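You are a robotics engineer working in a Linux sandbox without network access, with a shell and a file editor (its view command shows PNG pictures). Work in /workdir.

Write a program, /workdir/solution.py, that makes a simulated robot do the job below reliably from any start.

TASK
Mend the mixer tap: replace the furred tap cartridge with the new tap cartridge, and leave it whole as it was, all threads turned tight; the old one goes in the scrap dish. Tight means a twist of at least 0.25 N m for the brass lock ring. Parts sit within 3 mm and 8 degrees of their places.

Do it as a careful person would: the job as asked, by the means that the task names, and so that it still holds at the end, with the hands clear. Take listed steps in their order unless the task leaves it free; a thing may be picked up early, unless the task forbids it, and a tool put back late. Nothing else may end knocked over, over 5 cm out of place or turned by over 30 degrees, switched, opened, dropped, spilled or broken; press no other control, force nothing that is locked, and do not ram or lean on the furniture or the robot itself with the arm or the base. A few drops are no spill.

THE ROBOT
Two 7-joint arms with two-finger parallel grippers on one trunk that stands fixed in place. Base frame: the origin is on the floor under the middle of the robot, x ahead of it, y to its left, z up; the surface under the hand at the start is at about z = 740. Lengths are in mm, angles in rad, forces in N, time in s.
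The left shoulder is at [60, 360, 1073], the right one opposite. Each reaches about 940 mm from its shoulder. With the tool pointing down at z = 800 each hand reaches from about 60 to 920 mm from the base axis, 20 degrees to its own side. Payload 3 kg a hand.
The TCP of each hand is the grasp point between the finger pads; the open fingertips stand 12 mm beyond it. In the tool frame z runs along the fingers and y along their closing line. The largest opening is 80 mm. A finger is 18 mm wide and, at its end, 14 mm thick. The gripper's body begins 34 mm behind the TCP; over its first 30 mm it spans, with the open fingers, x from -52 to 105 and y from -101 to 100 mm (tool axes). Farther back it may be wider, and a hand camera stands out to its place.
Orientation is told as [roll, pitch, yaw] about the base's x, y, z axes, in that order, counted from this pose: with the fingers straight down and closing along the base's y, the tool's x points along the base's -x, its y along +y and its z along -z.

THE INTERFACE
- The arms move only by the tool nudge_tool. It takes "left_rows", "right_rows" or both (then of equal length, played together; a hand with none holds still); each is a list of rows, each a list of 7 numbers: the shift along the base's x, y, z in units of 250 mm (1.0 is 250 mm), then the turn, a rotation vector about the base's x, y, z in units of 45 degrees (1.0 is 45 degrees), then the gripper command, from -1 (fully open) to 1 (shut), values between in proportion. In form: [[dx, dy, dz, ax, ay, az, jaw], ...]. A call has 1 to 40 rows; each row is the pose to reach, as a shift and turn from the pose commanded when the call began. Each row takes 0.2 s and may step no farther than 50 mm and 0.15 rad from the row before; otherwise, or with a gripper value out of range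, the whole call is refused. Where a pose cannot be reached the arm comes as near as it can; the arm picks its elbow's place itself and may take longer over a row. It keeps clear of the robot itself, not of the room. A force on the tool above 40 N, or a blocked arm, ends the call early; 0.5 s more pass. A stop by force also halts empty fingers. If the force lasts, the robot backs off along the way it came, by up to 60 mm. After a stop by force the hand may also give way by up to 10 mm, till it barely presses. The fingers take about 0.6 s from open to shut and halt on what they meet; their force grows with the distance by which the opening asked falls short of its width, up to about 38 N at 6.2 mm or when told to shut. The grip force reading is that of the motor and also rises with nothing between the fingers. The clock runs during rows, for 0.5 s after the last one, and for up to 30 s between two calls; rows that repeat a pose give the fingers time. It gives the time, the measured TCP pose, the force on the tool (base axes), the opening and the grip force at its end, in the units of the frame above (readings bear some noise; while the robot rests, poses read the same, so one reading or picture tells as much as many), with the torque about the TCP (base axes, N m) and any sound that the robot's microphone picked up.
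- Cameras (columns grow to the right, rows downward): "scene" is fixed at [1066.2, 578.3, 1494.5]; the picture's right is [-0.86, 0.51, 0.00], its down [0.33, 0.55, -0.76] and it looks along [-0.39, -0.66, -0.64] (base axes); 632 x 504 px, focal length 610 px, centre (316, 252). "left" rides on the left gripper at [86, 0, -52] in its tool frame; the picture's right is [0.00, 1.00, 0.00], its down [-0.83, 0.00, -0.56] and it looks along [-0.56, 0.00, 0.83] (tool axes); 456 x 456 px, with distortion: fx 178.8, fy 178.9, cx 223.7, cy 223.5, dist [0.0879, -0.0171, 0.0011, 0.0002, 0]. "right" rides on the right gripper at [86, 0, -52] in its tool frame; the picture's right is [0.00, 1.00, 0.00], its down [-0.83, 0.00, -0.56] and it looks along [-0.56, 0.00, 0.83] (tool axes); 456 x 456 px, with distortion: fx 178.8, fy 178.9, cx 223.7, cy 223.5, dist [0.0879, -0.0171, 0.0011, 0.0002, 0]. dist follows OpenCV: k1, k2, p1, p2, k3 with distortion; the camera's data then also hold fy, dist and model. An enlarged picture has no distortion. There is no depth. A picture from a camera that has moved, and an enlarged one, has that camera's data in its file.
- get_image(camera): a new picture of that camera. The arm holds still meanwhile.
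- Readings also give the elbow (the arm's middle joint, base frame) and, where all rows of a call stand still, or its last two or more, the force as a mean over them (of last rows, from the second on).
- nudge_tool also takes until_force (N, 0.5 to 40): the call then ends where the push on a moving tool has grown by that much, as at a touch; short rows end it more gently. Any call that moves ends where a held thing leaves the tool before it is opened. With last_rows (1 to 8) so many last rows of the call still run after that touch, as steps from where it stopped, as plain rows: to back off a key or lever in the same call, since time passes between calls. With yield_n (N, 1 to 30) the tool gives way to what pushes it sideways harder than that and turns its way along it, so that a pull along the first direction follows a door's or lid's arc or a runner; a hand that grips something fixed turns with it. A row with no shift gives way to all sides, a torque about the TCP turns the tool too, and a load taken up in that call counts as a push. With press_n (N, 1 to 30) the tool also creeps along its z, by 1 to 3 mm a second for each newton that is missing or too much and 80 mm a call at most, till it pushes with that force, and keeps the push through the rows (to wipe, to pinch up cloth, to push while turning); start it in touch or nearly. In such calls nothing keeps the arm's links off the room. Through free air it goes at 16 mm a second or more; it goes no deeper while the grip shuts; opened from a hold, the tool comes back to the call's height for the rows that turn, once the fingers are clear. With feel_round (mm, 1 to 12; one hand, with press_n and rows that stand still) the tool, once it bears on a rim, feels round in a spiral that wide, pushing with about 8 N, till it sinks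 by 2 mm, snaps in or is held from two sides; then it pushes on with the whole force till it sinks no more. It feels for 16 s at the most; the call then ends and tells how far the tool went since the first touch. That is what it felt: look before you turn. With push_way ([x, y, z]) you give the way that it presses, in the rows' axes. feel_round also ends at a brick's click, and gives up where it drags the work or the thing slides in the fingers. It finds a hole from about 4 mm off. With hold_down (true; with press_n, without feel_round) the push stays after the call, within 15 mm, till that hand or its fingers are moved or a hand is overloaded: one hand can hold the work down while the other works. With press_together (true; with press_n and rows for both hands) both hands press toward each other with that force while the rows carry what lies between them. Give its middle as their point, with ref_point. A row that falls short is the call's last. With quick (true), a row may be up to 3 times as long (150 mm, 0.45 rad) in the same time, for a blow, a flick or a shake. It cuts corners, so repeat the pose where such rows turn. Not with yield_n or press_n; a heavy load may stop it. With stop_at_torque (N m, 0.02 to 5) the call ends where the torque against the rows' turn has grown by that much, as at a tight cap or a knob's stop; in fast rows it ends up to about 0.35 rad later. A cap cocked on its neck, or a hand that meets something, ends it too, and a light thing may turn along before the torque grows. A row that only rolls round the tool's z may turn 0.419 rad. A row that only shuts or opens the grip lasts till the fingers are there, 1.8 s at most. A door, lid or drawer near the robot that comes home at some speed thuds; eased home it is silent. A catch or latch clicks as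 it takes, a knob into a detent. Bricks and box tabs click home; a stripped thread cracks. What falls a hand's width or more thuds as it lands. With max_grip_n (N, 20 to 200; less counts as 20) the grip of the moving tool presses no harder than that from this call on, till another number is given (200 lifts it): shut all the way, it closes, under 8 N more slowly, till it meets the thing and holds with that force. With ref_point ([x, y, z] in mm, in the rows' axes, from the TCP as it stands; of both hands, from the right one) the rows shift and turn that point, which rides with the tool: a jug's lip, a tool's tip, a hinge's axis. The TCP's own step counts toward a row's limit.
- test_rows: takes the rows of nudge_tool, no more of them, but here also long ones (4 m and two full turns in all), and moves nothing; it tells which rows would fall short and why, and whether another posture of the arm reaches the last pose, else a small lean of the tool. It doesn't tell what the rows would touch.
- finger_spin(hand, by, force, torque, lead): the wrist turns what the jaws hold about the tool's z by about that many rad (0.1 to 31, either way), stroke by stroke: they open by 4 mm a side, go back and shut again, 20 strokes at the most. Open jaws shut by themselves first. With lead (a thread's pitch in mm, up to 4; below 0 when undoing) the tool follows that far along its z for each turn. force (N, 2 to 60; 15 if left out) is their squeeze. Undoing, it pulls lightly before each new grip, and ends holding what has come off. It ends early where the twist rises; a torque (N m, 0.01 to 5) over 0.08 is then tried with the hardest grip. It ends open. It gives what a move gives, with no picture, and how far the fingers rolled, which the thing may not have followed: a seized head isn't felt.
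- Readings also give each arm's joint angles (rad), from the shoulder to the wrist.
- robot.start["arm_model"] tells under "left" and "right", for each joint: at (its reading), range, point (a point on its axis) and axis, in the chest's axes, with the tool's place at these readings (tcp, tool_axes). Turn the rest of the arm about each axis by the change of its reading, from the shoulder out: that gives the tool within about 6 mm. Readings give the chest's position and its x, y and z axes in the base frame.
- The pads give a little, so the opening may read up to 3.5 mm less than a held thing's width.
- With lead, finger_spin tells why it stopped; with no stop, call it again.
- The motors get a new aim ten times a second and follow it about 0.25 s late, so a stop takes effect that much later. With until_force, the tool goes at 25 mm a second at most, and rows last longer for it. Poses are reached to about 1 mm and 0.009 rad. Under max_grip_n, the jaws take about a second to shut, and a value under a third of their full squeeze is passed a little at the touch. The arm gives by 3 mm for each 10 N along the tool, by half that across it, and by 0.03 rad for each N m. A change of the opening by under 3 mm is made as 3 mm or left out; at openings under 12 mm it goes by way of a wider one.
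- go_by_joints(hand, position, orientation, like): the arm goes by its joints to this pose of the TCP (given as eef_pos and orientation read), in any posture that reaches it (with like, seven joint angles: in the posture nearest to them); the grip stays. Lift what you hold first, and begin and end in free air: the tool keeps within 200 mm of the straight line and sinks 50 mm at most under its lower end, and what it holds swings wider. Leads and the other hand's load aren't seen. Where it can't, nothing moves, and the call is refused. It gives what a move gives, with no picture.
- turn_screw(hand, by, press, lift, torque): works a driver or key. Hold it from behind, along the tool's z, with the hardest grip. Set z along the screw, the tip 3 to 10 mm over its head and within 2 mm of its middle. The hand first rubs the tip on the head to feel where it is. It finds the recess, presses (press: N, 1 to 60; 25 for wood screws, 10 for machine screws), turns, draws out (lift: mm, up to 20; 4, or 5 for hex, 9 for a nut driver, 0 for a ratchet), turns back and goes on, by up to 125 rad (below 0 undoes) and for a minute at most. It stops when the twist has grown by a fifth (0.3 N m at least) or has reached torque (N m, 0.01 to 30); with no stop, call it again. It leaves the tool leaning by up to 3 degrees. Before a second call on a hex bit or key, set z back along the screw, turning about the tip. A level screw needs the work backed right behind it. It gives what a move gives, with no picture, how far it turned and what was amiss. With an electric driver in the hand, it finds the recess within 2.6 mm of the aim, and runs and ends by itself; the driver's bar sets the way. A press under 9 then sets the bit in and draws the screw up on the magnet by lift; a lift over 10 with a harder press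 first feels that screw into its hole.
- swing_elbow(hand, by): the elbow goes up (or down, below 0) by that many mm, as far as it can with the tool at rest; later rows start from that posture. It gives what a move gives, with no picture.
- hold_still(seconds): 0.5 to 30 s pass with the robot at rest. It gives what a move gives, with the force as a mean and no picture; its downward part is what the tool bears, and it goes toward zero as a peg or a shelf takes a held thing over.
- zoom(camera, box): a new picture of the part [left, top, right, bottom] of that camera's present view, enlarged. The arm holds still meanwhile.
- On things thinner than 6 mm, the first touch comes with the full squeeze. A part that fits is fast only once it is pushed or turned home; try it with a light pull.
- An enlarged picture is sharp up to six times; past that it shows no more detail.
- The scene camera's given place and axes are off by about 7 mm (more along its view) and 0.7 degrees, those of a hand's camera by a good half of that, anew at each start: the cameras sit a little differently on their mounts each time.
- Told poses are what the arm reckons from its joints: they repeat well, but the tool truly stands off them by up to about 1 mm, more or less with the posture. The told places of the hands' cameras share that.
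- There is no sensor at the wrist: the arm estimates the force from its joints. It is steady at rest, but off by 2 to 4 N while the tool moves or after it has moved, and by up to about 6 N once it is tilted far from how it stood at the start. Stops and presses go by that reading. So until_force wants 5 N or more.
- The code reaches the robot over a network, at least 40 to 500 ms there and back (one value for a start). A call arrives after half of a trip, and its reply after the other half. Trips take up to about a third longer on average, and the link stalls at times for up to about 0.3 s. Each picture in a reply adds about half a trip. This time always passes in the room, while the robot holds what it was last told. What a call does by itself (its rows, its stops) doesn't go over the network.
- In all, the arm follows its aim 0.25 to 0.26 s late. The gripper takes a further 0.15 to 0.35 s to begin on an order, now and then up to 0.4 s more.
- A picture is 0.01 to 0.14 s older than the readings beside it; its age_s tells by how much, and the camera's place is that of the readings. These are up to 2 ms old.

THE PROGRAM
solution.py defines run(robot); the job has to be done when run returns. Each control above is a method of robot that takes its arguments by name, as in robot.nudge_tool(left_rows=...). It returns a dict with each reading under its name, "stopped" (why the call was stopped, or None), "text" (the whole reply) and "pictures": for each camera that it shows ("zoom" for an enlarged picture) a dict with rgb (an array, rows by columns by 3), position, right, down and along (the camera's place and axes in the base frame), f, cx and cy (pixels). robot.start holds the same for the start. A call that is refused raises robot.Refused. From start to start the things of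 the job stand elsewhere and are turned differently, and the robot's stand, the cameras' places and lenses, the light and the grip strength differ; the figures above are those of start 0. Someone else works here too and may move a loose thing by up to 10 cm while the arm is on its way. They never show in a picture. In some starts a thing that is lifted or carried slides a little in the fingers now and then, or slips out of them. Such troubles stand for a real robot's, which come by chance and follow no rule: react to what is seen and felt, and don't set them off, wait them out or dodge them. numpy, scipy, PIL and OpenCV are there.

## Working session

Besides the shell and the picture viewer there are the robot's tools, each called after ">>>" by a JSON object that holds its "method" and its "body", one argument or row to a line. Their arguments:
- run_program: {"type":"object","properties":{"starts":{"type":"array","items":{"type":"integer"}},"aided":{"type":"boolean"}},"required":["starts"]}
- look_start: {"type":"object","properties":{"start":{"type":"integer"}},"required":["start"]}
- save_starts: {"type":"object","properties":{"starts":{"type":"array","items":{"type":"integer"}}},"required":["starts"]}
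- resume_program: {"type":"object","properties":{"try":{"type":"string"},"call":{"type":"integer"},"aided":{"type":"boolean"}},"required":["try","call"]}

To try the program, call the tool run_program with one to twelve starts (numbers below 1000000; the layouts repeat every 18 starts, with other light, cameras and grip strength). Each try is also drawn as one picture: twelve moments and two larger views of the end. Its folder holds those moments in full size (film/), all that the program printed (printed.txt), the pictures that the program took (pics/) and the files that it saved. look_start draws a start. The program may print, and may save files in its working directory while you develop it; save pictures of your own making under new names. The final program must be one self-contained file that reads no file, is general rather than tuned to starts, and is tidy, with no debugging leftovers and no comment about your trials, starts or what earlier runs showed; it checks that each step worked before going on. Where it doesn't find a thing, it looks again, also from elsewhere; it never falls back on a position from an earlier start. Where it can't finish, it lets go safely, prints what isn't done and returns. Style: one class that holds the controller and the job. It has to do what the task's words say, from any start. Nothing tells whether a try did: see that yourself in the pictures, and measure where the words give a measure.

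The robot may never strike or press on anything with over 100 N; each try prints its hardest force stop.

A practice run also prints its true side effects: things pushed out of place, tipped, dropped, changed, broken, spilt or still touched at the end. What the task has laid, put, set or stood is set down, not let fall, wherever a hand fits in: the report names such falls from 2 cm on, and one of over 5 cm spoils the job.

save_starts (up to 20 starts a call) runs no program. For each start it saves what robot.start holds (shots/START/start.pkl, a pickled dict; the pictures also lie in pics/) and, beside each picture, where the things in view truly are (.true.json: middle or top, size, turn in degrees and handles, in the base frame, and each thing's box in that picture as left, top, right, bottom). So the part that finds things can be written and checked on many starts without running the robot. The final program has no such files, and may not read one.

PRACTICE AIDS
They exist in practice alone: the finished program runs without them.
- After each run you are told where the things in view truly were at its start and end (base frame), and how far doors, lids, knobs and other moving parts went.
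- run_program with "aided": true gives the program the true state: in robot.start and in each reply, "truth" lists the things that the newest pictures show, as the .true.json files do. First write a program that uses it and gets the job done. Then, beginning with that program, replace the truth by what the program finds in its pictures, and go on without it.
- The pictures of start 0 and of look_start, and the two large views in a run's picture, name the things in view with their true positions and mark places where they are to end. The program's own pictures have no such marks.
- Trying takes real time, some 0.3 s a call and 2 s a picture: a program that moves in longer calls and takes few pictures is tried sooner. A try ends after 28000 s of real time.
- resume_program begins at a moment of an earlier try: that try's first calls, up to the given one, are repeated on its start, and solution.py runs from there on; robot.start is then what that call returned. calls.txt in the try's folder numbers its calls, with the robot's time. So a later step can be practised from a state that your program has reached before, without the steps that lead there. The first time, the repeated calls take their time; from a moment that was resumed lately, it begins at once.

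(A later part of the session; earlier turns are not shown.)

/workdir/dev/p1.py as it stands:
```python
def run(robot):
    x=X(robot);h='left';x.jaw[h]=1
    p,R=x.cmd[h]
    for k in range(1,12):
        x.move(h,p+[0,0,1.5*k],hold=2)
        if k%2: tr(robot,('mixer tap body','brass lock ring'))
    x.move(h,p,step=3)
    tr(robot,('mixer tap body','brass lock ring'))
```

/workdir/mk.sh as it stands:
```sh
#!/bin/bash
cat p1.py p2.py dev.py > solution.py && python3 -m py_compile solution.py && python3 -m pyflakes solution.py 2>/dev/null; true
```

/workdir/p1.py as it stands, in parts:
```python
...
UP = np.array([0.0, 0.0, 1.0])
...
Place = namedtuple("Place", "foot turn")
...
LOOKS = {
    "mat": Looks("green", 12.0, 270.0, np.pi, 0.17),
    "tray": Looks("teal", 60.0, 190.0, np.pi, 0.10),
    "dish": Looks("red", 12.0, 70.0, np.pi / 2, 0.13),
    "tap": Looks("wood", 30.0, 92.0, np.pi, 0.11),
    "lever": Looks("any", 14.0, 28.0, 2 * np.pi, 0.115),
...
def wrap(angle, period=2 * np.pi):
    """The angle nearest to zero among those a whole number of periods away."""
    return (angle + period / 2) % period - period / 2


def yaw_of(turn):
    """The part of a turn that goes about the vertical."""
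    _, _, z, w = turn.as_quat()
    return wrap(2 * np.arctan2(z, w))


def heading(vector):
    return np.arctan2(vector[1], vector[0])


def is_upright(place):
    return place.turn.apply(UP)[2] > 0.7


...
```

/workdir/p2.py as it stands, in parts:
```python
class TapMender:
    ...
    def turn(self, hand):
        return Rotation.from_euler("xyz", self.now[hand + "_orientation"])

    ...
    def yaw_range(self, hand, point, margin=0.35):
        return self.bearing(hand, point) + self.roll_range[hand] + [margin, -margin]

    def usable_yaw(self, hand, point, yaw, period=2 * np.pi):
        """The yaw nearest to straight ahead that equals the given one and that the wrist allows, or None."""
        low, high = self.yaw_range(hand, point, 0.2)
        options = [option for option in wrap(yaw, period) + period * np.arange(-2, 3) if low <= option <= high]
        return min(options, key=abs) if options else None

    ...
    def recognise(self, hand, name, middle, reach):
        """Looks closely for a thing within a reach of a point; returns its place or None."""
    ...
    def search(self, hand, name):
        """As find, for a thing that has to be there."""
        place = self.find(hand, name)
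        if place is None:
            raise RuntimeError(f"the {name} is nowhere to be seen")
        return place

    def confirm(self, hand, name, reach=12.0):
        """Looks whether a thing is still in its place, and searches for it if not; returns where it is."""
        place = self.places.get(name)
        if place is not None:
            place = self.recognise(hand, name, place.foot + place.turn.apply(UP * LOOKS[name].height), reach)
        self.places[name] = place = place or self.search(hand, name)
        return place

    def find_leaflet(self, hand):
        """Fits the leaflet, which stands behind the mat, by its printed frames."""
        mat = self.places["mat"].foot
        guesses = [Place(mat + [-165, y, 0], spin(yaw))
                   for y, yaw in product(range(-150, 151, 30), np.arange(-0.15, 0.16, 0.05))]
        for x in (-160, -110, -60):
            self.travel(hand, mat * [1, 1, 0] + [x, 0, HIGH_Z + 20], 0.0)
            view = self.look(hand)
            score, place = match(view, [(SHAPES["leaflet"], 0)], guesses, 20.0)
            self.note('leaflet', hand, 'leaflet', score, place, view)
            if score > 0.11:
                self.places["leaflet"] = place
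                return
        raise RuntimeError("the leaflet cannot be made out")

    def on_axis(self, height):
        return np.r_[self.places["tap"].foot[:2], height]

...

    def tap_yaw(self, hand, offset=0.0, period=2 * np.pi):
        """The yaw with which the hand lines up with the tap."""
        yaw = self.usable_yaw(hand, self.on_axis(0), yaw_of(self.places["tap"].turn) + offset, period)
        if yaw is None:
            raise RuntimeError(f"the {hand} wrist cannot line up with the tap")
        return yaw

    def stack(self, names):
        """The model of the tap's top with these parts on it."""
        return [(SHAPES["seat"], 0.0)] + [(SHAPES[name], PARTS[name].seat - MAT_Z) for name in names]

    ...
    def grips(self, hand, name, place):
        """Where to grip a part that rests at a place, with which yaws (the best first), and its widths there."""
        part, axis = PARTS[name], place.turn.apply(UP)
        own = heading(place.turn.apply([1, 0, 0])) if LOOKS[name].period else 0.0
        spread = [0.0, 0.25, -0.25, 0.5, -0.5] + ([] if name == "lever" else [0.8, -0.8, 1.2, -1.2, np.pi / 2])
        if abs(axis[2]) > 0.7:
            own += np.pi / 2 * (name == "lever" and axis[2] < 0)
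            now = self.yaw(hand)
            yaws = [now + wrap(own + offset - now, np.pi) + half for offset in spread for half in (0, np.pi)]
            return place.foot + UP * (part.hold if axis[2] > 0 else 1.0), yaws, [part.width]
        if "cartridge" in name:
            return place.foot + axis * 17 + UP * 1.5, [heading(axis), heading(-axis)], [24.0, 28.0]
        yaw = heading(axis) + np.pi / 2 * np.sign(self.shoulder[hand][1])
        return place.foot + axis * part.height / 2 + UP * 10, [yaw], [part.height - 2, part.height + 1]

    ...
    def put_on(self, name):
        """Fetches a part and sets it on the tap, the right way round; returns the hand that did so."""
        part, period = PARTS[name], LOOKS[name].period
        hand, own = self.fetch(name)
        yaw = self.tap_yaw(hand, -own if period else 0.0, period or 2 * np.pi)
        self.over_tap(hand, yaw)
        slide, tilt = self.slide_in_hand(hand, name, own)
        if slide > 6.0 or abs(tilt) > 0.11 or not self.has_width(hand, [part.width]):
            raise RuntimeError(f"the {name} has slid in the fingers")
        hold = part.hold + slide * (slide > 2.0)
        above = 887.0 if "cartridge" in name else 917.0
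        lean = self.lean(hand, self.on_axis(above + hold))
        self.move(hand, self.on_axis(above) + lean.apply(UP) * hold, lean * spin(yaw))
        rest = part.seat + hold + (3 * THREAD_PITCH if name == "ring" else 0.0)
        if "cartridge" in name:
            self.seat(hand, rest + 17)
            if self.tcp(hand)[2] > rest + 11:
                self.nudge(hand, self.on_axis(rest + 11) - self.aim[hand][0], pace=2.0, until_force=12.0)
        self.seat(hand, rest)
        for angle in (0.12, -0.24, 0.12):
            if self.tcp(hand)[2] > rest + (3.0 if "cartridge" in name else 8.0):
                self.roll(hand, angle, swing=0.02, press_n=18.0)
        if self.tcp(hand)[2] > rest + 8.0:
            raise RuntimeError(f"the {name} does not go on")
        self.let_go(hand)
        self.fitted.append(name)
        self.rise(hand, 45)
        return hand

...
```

View /workdir/runs/023_start16/film.png

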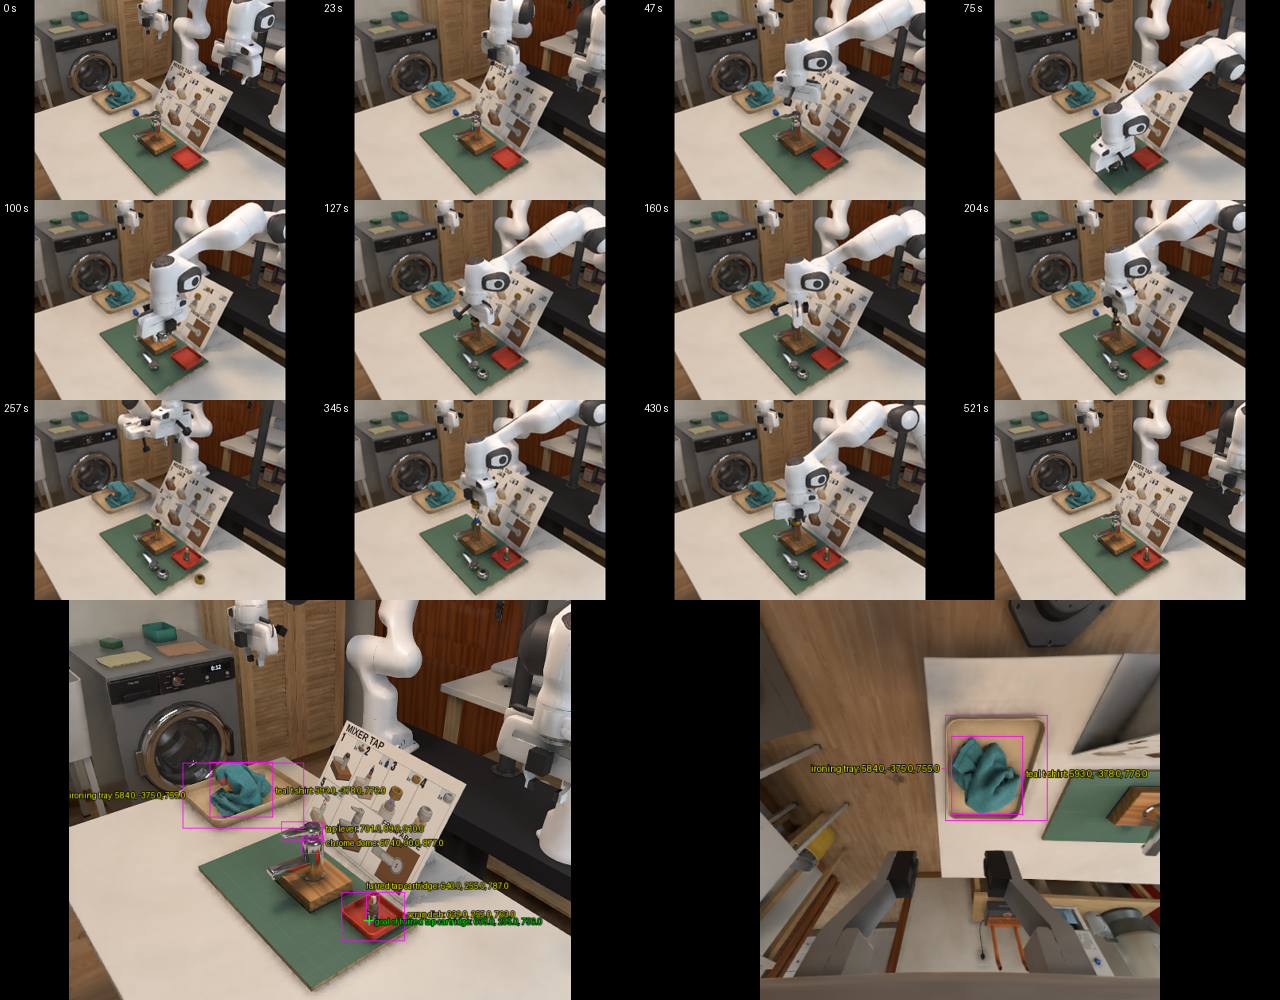

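```bash
cd /workdir && cat > ed.py <<'E'
class F:
    def __init__(s,p): s.p=p;s.s=open(p).read()
    def sub(s,a,b,new):
        i=s.s.index(a);j=s.s.index(b,i) if b else len(s.s);s.s=s.s[:i]+new+s.s[j:];return s
    def rep(s,a,b):
        assert a in s.s,a
        s.s=s.s.replace(a,b);return s
    def save(s): open(s.p,'w').write(s.s)
E
python3 - <<'E'
from ed import F
f=F('p2.py')
f.sub('    def confirm(','    def find_leaflet(','''    def confirm(self, hand, name, reach=12.0):
        """Looks whether a thing is still in its place, and searches for it if not; returns where it is."""
        before = self.places[name]
        middle = before.foot + before.turn.apply(UP * LOOKS[name].height)
        place = self.recognise(hand, name, middle, reach) or self.search(hand, name)
        if not LOOKS[name].period and is_upright(before) and is_upright(place):
            place = Place(place.foot, before.turn)
        self.places[name] = place
        return place

''')
f.rep('''        own = heading(place.turn.apply([1, 0, 0])) if LOOKS[name].period else 0.0
''','''        own = heading(place.turn.apply([1, 0, 0]))
''')
f.rep('''            now = self.yaw(hand)
            yaws = [now + wrap(own + offset - now, np.pi) + half for offset in spread for half in (0, np.pi)]
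''','''            own = self.yaw(hand) + wrap(own - self.yaw(hand), LOOKS[name].period or 2 * np.pi)
            yaws = [own + offset + half for offset in spread for half in (0, np.pi)]
''')
f.rep('''        yaw = self.tap_yaw(hand, -own if period else 0.0, period or 2 * np.pi)
''','''        yaw = self.usable_yaw(hand, self.on_axis(0), yaw_of(self.places["tap"].turn) - own, period or 2 * np.pi)
        if yaw is None and period:
            raise RuntimeError(f"the wrist cannot turn the {name} the right way round")
        yaw = yaw or 0.0
''')
f.sub('    def tap_yaw(','    def stack(','''    def tap_yaw(self, hand):
        """The yaw with which the hand lines up with the tap, as far as the wrist allows."""
        return np.clip(wrap(yaw_of(self.places["tap"].turn)), *self.yaw_range(hand, self.on_axis(0)))

''')
f.save()
E
./mk.sh
```

```text
(no output)
```

>>> {"method": "run_program", "body": {
  "starts": [200,201,202,203,204,205,207,208,209,211],
  "aided": true
}}

```text
start 200: the program ran to its end; ended at 648 s after 357 calls; force stops 0; side effects: none; picture: runs/024_start200/film.png
truly, at the start (base frame, mm): new tap cartridge middle [629.0, -156.0, 783.0], turned -60.0 degrees; chrome dome middle [624.0, 40.0, 877.0], turned 90.0 degrees; tap lever middle [651.0, 40.0, 910.0], turned 90.0 degrees; mixer scrap top [589.0, 205.0, 756.0], turned 90.0 degrees; mixer tap body middle [652.0, 40.0, 813.0], turned 90.0 degrees; teal t-shirt middle [543.0, -428.0, 776.0], its own corners (two of the hem, then the upper outer ends) [[539.0, -349.0, 745.0], [547.0, -421.0, 745.0], [445.0, -477.0, 745.0], [620.0, -373.0, 745.0]], the middle of its top edge [520.0, -512.0, 749.0], 21% lying open; tap mending board middle [659.0, 40.0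, 746.0], turned 90.0 degrees; scrap dish middle [589.0, 205.0, 763.0], turned 90.0 degrees; ironing tray middle [534.0, -425.0, 755.0], turned 180.0 degrees; mixer tap leaflet middle [390.0, 24.0, 873.0], turned 88.0 degrees
truly, at the end (base frame, mm): new tap cartridge middle [622.0, 41.0, 880.0], turned -91.0 degrees; chrome dome middle [622.0, 40.0, 877.0], turned 90.0 degrees; tap lever middle [649.0, 40.0, 910.0], turned 89.0 degrees; furred tap cartridge middle [590.0, 205.0, 787.0], turned 90.0 degrees; mixer scrap top [589.0, 205.0, 756.0], turned 90.0 degrees; teal t-shirt middle [543.0, -428.0, 776.0], its own corners (two of the hem, then the upper outer ends) [[539.0, -349.0, 745.0], [547.0, -421.0, 745.0], [445.0, -477.0, 745.0], [620.0, -373.0, 745.0]], the middle of its top edge [520.0, -512.0, 749.0], 21% lying open; ironing tray middle [534.0, -425.0, 755.0], turned 180.0 degrees
!! 148 fit/put_on/over_tap/over_block/travel/go/move heard: thud | !! 148 fit/put_on/over_tap/over_block/travel/go/move stopped in row 3 (right hand): the held thing left the tool; the comma | Mishap: the new cartridge slipped out of the fingers 148 | !! 164 fit/put_on/fetch/hand_over/travel/go/move heard: thud | !! 164 fit/put_on/fetch/hand_over/travel/go/move stopped in row 10 (right hand): the held thing left the tool; the comm | Mishap: the new cartridge slipped out of the fingers 164 | turned 10.24 twist -0.06 | turned 18.38 twist 0.45 | dome pressed 0.3 True | lever pressed 0.6 True | The tap is mended.
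time 647.5 calls 357

start 201: the program ran to its end; ended at 536 s after 288 calls; force stops 0; side effects: none; picture: runs/024_start201/film.png
truly, at the start (base frame, mm): new tap cartridge middle [722.0, -263.0, 783.0], turned -133.0 degrees; chrome dome middle [724.0, -60.0, 877.0], turned 90.0 degrees; tap lever middle [751.0, -60.0, 910.0], turned 90.0 degrees; mixer scrap top [689.0, 105.0, 756.0], turned 90.0 degrees; mixer tap leaflet middle [502.0, -57.0, 873.0], turned 90.0 degrees; scrap dish middle [689.0, 105.0, 763.0], turned 90.0 degrees
truly, at the end (base frame, mm): new tap cartridge middle [724.0, -60.0, 880.0], turned -91.0 degrees; chrome dome middle [724.0, -60.0, 877.0], turned 90.0 degrees; tap lever middle [751.0, -60.0, 910.0], turned 91.0 degrees; furred tap cartridge middle [690.0, 105.0, 787.0], turned 90.0 degrees; mixer scrap top [689.0, 105.0, 756.0], turned 90.0 degrees; teal t-shirt middle [643.0, -528.0, 776.0], its own corners (two of the hem, then the upper outer ends) [[639.0, -449.0, 745.0], [647.0, -521.0, 745.0], [545.0, -577.0, 745.0], [720.0, -473.0, 745.0]], the middle of its top edge [620.0, -612.0, 749.0], 21% lying open; ironing tray middle [634.0, -525.0, 755.0], turned 180.0 degrees
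turned 18.95 twist 0.68 | dome pressed 0.3 True | lever pressed 0.9 True | The tap is mended.
time 535.6 calls 288

start 202: the program ran to its end; ended at 467 s after 274 calls; force stops 0; side effects: none; picture: runs/024_start202/film.png
truly, at the start (base frame, mm): new tap cartridge middle [675.0, -164.0, 783.0], turned 1.0 degrees; chrome dome middle [724.0, 40.0, 877.0], turned 90.0 degrees; tap lever middle [751.0, 40.0, 910.0], turned 90.0 degrees; mixer scrap top [689.0, 205.0, 756.0], turned 90.0 degrees; mixer tap leaflet middle [494.0, 40.0, 873.0], turned 90.0 degrees; scrap dish middle [689.0, 205.0, 763.0], turned 90.0 degrees; mixer tap body middle [752.0, 40.0, 813.0], turned 90.0 degrees; teal t-shirt middle [643.0, -428.0, 776.0], its own corners (two of the hem, then the upper outer ends) [[639.0, -349.0, 745.0], [647.0, -421.0, 745.0], [545.0, -477.0, 745.0], [720.0, -373.0, 745.0]], the middle of its top edge [620.0, -512.0, 749.0], 21% lying open; ironing tray middle [634.0, -425.0, 755.0], turned 180.0 degrees; tap mending board middle [759.0, 40.0, 746.0], turned 90.0 degrees
truly, at the end (base frame, mm): new tap cartridge middle [725.0, 39.0, 880.0], turned 89.0 degrees; chrome dome middle [724.0, 40.0, 877.0], turned 90.0 degrees; tap lever middle [751.0, 40.0, 910.0], turned 90.0 degrees; furred tap cartridge middle [688.0, 205.0, 787.0], turned 91.0 degrees; mixer scrap top [689.0, 205.0, 756.0], turned 90.0 degrees; teal t-shirt middle [643.0, -428.0, 776.0], its own corners (two of the hem, then the upper outer ends) [[639.0, -349.0, 745.0], [647.0, -421.0, 745.0], [545.0, -477.0, 745.0], [720.0, -373.0, 745.0]], the middle of its top edge [620.0, -512.0, 749.0], 21% lying open; ironing tray middle [634.0, -425.0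, 755.0], turned 180.0 degrees
turned 18.93 twist 0.51 | dome pressed 0.7 True | lever pressed 1.0 True | The tap is mended.
time 466.6 calls 274

start 203: the program ran to its end; ended at 512 s after 321 calls; force stops 0; side effects: none; picture: runs/024_start203/film.png
truly, at the start (base frame, mm): new tap cartridge middle [618.0, -42.0, 783.0], turned 134.0 degrees; chrome dome middle [674.0, 90.0, 877.0], turned 90.0 degrees; tap lever middle [701.0, 90.0, 910.0], turned 90.0 degrees; mixer scrap top [639.0, 255.0, 756.0], turned 90.0 degrees; scrap dish middle [639.0, 255.0, 763.0], turned 90.0 degrees; mixer tap leaflet middle [446.0, 98.0, 873.0], turned 88.0 degrees; mixer tap body middle [702.0, 90.0, 813.0], turned 90.0 degrees; teal t-shirt middle [593.0, -378.0, 776.0], its own corners (two of the hem, then the upper outer ends) [[589.0, -299.0, 745.0], [597.0, -371.0, 745.0], [495.0, -427.0, 745.0], [670.0, -323.0, 745.0]], the middle of its top edge [570.0, -462.0, 749.0], 21% lying open; tap mending board middle [709.0, 90.0, 746.0], turned 90.0 degrees
truly, at the end (base frame, mm): new tap cartridge middle [674.0, 89.0, 880.0], turned 90.0 degrees; chrome dome middle [673.0, 89.0, 877.0], turned 89.0 degrees; tap lever middle [700.0, 88.0, 910.0], turned 88.0 degrees; furred tap cartridge middle [639.0, 254.0, 787.0], turned 90.0 degrees; mixer scrap top [639.0, 255.0, 756.0], turned 90.0 degrees; teal t-shirt middle [593.0, -378.0, 776.0], its own corners (two of the hem, then the upper outer ends) [[589.0, -299.0, 745.0], [597.0, -371.0, 745.0], [495.0, -427.0, 745.0], [670.0, -323.0, 745.0]], the middle of its top edge [570.0, -462.0, 749.0], 21% lying open; ironing tray middle [584.0, -375.0, 755.0], turned 180.0 degrees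; scrap dish middle [639.0, 255.0, 763.0], turned 90.0 degrees
turned 18.97 twist -0.05 | turned 19.03 twist 0.1 | turned 19.07 twist 0.15 | turned 19.4 twist 0.59 | dome pressed 1.1 True | lever pressed 1.6 True | The tap is mended.
time 511.8 calls 321

start 204: the program ran to its end; ended at 499 s after 288 calls; force stops 0; side effects: none; picture: runs/024_start204/film.png
truly, at the start (base frame, mm): new tap cartridge middle [748.0, -164.0, 783.0], turned 36.0 degrees; chrome dome middle [774.0, 40.0, 877.0], turned 90.0 degrees; tap lever middle [801.0, 40.0, 910.0], turned 90.0 degrees; mixer scrap top [739.0, 205.0, 756.0], turned 90.0 degrees; mixer tap leaflet middle [548.0, 64.0, 873.0], turned 91.0 degrees; scrap dish middle [739.0, 205.0, 763.0], turned 90.0 degrees; teal t-shirt middle [693.0, -428.0, 776.0], its own corners (two of the hem, then the upper outer ends) [[689.0, -349.0, 745.0], [697.0, -421.0, 745.0], [595.0, -477.0, 745.0], [770.0, -373.0, 745.0]], the middle of its top edge [670.0, -512.0, 749.0], 21% lying open; ironing tray middle [684.0, -425.0, 755.0], turned 180.0 degrees; mixer tap body middle [802.0, 40.0, 813.0], turned 90.0 degrees
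truly, at the end (base frame, mm): new tap cartridge middle [775.0, 40.0, 880.0], turned 90.0 degrees; chrome dome middle [775.0, 40.0, 877.0], turned 91.0 degrees; tap lever middle [802.0, 40.0, 910.0], turned 89.0 degrees; furred tap cartridge middle [739.0, 205.0, 787.0], turned 90.0 degrees; mixer scrap top [739.0, 205.0, 756.0], turned 90.0 degrees; teal t-shirt middle [693.0, -428.0, 776.0], its own corners (two of the hem, then the upper outer ends) [[689.0, -349.0, 745.0], [697.0, -421.0, 745.0], [595.0, -477.0, 745.0], [770.0, -373.0, 745.0]], the middle of its top edge [670.0, -512.0, 749.0], 21% lying open; ironing tray middle [684.0, -425.0, 755.0], turned 180.0 degrees
turned 13.9 twist 0.04 | turned 18.51 twist 0.38 | dome pressed 0.3 True | lever pressed 0.8 True | The tap is mended.
time 498.6 calls 288

start 205: the program ran to its end; ended at 575 s after 286 calls; force stops 0; side effects: none; picture: runs/024_start205/film.png
truly, at the start (base frame, mm): new tap cartridge middle [648.0, -97.0, 783.0], turned -43.0 degrees; chrome dome middle [724.0, 90.0, 877.0], turned 90.0 degrees; tap lever middle [751.0, 90.0, 910.0], turned 90.0 degrees; mixer scrap top [689.0, 255.0, 756.0], turned 90.0 degrees; mixer tap leaflet middle [491.0, 84.0, 873.0], turned 87.0 degrees; teal t-shirt middle [643.0, -378.0, 776.0], its own corners (two of the hem, then the upper outer ends) [[639.0, -299.0, 745.0], [647.0, -371.0, 745.0], [545.0, -427.0, 745.0], [720.0, -323.0, 745.0]], the middle of its top edge [620.0, -462.0, 749.0], 21% lying open; mixer tap body middle [752.0, 90.0, 813.0], turned 90.0 degrees; ironing tray middle [634.0, -375.0, 755.0], turned 180.0 degrees; scrap dish middle [689.0, 255.0, 763.0], turned 90.0 degrees
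truly, at the end (base frame, mm): new tap cartridge middle [722.0, 92.0, 880.0], turned -90.0 degrees; chrome dome middle [722.0, 92.0, 877.0], turned 90.0 degrees; tap lever middle [748.0, 92.0, 910.0], turned 89.0 degrees; furred tap cartridge middle [689.0, 256.0, 787.0], turned 85.0 degrees; mixer scrap top [689.0, 255.0, 756.0], turned 90.0 degrees; teal t-shirt middle [643.0, -378.0, 776.0], its own corners (two of the hem, then the upper outer ends) [[639.0, -299.0, 745.0], [647.0, -371.0, 745.0], [545.0, -427.0, 745.0], [720.0, -323.0, 745.0]], the middle of its top edge [620.0, -462.0, 749.0], 21% lying open; ironing tray middle [634.0, -375.0, 755.0], turned 180.0 degrees
187 NOTE hand ring 0.22 slide -0.5 tilt 5.7 true -0.5 tilt 6 | turned 19.11 twist 0.47 | dome pressed 0.5 True | 267 NOTE top tap 0.02 [720.6  97.3 752. ] yaw 0.0 up 1.0 err [-1.   5.3] 0.0 | lever pressed 0.8 True | The tap is mended.
time 575.2 calls 286

start 207: the program ran to its end; ended at 561 s after 333 calls; force stops 0; side effects: none; picture: runs/024_start207/film.png
truly, at the start (base frame, mm): new tap cartridge middle [749.0, -71.0, 783.0], turned -58.0 degrees; chrome dome middle [724.0, 40.0, 877.0], turned 90.0 degrees; tap lever middle [751.0, 40.0, 910.0], turned 90.0 degrees; mixer scrap top [689.0, 205.0, 756.0], turned 90.0 degrees; scrap dish middle [689.0, 205.0, 763.0], turned 90.0 degrees; mixer tap leaflet middle [501.0, 34.0, 873.0], turned 91.0 degrees; mixer tap body middle [752.0, 40.0, 813.0], turned 90.0 degrees; tap mending board middle [759.0, 40.0, 746.0], turned 90.0 degrees
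truly, at the end (base frame, mm): new tap cartridge middle [722.0, 40.0, 880.0], turned -90.0 degrees; chrome dome middle [723.0, 40.0, 877.0], turned 82.0 degrees; tap lever middle [749.0, 40.0, 910.0], turned 90.0 degrees; furred tap cartridge middle [688.0, 205.0, 787.0], turned 90.0 degrees; mixer scrap top [689.0, 205.0, 756.0], turned 90.0 degrees; teal t-shirt middle [643.0, -428.0, 776.0], its own corners (two of the hem, then the upper outer ends) [[639.0, -349.0, 745.0], [647.0, -421.0, 745.0], [545.0, -477.0, 745.0], [720.0, -373.0, 745.0]], the middle of its top edge [620.0, -512.0, 749.0], 21% lying open; ironing tray middle [634.0, -425.0, 755.0], turned 180.0 degrees
turned 18.99 twist 0.76 | 243 NOTE hand dome 0.15 slide -0.5 tilt 5.7 true 0.0 tilt 5 | dome pressed 0.4 True | lever pressed 1.1 True | 282 NOTE height lever 0.16 lift 1.5 turned 5.5 12 16 16 9 6 5 4 4 4 4 4 3 4 4 4 4 true 0.0 90.0 | Mishap: the lever does not sit right 282 | lever pressed 0.8 True | The tap is mended.
time 561.0 calls 333

start 208: the program ran to its end; ended at 497 s after 292 calls; force stops 0; side effects: none; picture: runs/024_start208/film.png
truly, at the start (base frame, mm): new tap cartridge middle [715.0, -218.0, 783.0], turned -38.0 degrees; chrome dome middle [724.0, -60.0, 877.0], turned 90.0 degrees; tap lever middle [751.0, -60.0, 910.0], turned 90.0 degrees; mixer scrap top [689.0, 105.0, 756.0], turned 90.0 degrees; scrap dish middle [689.0, 105.0, 763.0], turned 90.0 degrees; mixer tap leaflet middle [494.0, -42.0, 873.0], turned 90.0 degrees; mixer tap body middle [752.0, -60.0, 813.0], turned 90.0 degrees; teal t-shirt middle [643.0, -528.0, 776.0], its own corners (two of the hem, then the upper outer ends) [[639.0, -449.0, 745.0], [647.0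, -521.0, 745.0], [545.0, -577.0, 745.0], [720.0, -473.0, 745.0]], the middle of its top edge [620.0, -612.0, 749.0], 21% lying open; ironing tray middle [634.0, -525.0, 755.0], turned 180.0 degrees; tap mending board middle [759.0, -60.0, 746.0], turned 90.0 degrees
truly, at the end (base frame, mm): new tap cartridge middle [724.0, -59.0, 880.0], turned -91.0 degrees; chrome dome middle [723.0, -59.0, 877.0], turned 89.0 degrees; tap lever middle [750.0, -59.0, 910.0], turned 90.0 degrees; furred tap cartridge middle [689.0, 106.0, 787.0], turned 90.0 degrees; mixer scrap top [689.0, 105.0, 756.0], turned 90.0 degrees; teal t-shirt middle [643.0, -528.0, 776.0], its own corners (two of the hem, then the upper outer ends) [[639.0, -449.0, 745.0], [647.0, -521.0, 745.0], [545.0, -577.0, 745.0], [720.0, -473.0, 745.0]], the middle of its top edge [620.0, -612.0, 749.0], 21% lying open; ironing tray middle [634.0, -525.0, 755.0], turned 180.0 degrees
turned 19.01 twist 0.34 | turned 19.11 twist 0.45 | dome pressed 0.2 True | lever pressed 0.6 True | The tap is mended.
time 496.6 calls 292

start 209: the program ran to its end; ended at 623 s after 311 calls; force stops 0; side effects: none; picture: runs/024_start209/film.png
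truly, at the start (base frame, mm): new tap cartridge middle [688.0, -101.0, 783.0], turned 18.0 degrees; chrome dome middle [674.0, 90.0, 877.0], turned 90.0 degrees; tap lever middle [701.0, 90.0, 910.0], turned 90.0 degrees; mixer scrap top [639.0, 255.0, 756.0], turned 90.0 degrees; mixer tap leaflet middle [456.0, 86.0, 873.0], turned 90.0 degrees; scrap dish middle [639.0, 255.0, 763.0], turned 90.0 degrees; mixer tap body middle [702.0, 90.0, 813.0], turned 90.0 degrees; teal t-shirt middle [593.0, -378.0, 776.0], its own corners (two of the hem, then the upper outer ends) [[589.0, -299.0, 745.0], [597.0, -371.0, 745.0], [495.0, -427.0, 745.0], [670.0, -323.0, 745.0]], the middle of its top edge [570.0, -462.0, 749.0], 21% lying open; ironing tray middle [584.0, -375.0, 755.0], turned 180.0 degrees; tap mending board middle [709.0, 90.0, 746.0], turned 90.0 degrees
truly, at the end (base frame, mm): new tap cartridge middle [673.0, 90.0, 880.0], turned -91.0 degrees; chrome dome middle [673.0, 90.0, 877.0], turned 90.0 degrees; tap lever middle [700.0, 90.0, 910.0], turned 89.0 degrees; furred tap cartridge middle [639.0, 256.0, 787.0], turned 90.0 degrees; mixer scrap top [639.0, 255.0, 756.0], turned 90.0 degrees; teal t-shirt middle [593.0, -378.0, 776.0], its own corners (two of the hem, then the upper outer ends) [[589.0, -299.0, 745.0], [597.0, -371.0, 745.0], [495.0, -427.0, 745.0], [670.0, -323.0, 745.0]], the middle of its top edge [570.0, -462.0, 749.0], 21% lying open; ironing tray middle [584.0, -375.0, 755.0], turned 180.0 degrees; scrap dish middle [639.0, 255.0, 763.0], turned 90.0 degrees
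!! 148 fit/put_on/over_tap/over_block/travel/go/move heard: thud | !! 148 fit/put_on/over_tap/over_block/travel/go/move stopped in row 7 (right hand): the held thing left the tool; the comma | Mishap: the new cartridge slipped out of the fingers 148 | 194 NOTE hand ring 0.26 slide 8.5 tilt 0.0 true 7.5 tilt 0 | Mishap: the ring has slid in the fingers 194 | turned 19.06 twist 0.79 | dome pressed 0.5 True | lever pressed 0.9 True | The tap is mended.
time 623.3 calls 311

start 211: the program ran to its end; ended at 555 s after 282 calls; force stops 0; side effects: none; picture: runs/024_start211/film.png
truly, at the start (base frame, mm): new tap cartridge middle [575.0, -132.0, 783.0], turned -152.0 degrees; chrome dome middle [674.0, -10.0, 877.0], turned 90.0 degrees; tap lever middle [701.0, -10.0, 910.0], turned 90.0 degrees; mixer scrap top [639.0, 155.0, 756.0], turned 90.0 degrees; mixer tap leaflet middle [440.0, 12.0, 873.0], turned 91.0 degrees; scrap dish middle [639.0, 155.0, 763.0], turned 90.0 degrees; mixer tap body middle [701.0, -10.0, 813.0], turned 90.0 degrees; teal t-shirt middle [593.0, -478.0, 776.0], its own corners (two of the hem, then the upper outer ends) [[589.0, -399.0, 745.0], [597.0, -471.0, 745.0], [495.0, -527.0, 745.0], [670.0, -423.0, 745.0]], the middle of its top edge [570.0, -562.0, 749.0], 21% lying open
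truly, at the end (base frame, mm): new tap cartridge middle [672.0, -9.0, 880.0], turned 90.0 degrees; chrome dome middle [673.0, -9.0, 877.0], turned 90.0 degrees; tap lever middle [699.0, -10.0, 910.0], turned 88.0 degrees; furred tap cartridge middle [639.0, 155.0, 787.0], turned 90.0 degrees; mixer scrap top [639.0, 155.0, 756.0], turned 90.0 degrees; teal t-shirt middle [593.0, -478.0, 776.0], its own corners (two of the hem, then the upper outer ends) [[589.0, -399.0, 745.0], [597.0, -471.0, 745.0], [495.0, -527.0, 745.0], [670.0, -423.0, 745.0]], the middle of its top edge [570.0, -562.0, 749.0], 21% lying open; ironing tray middle [584.0, -475.0, 755.0], turned 180.0 degrees
9 NOTE block tap 0.11 [684.1  -3.4 752. ] yaw 0.5 up 1.0 err [10.5  6.6] 0.5 | 156 NOTE hand new cartridge 0.21 slide 4.0 tilt 0.0 true 3.5 tilt 0 | turned 18.96 twist 0.61 | dome pressed -0.4 True | lever pressed -0.1 True | The tap is mended.
time 555.0 calls 282
```

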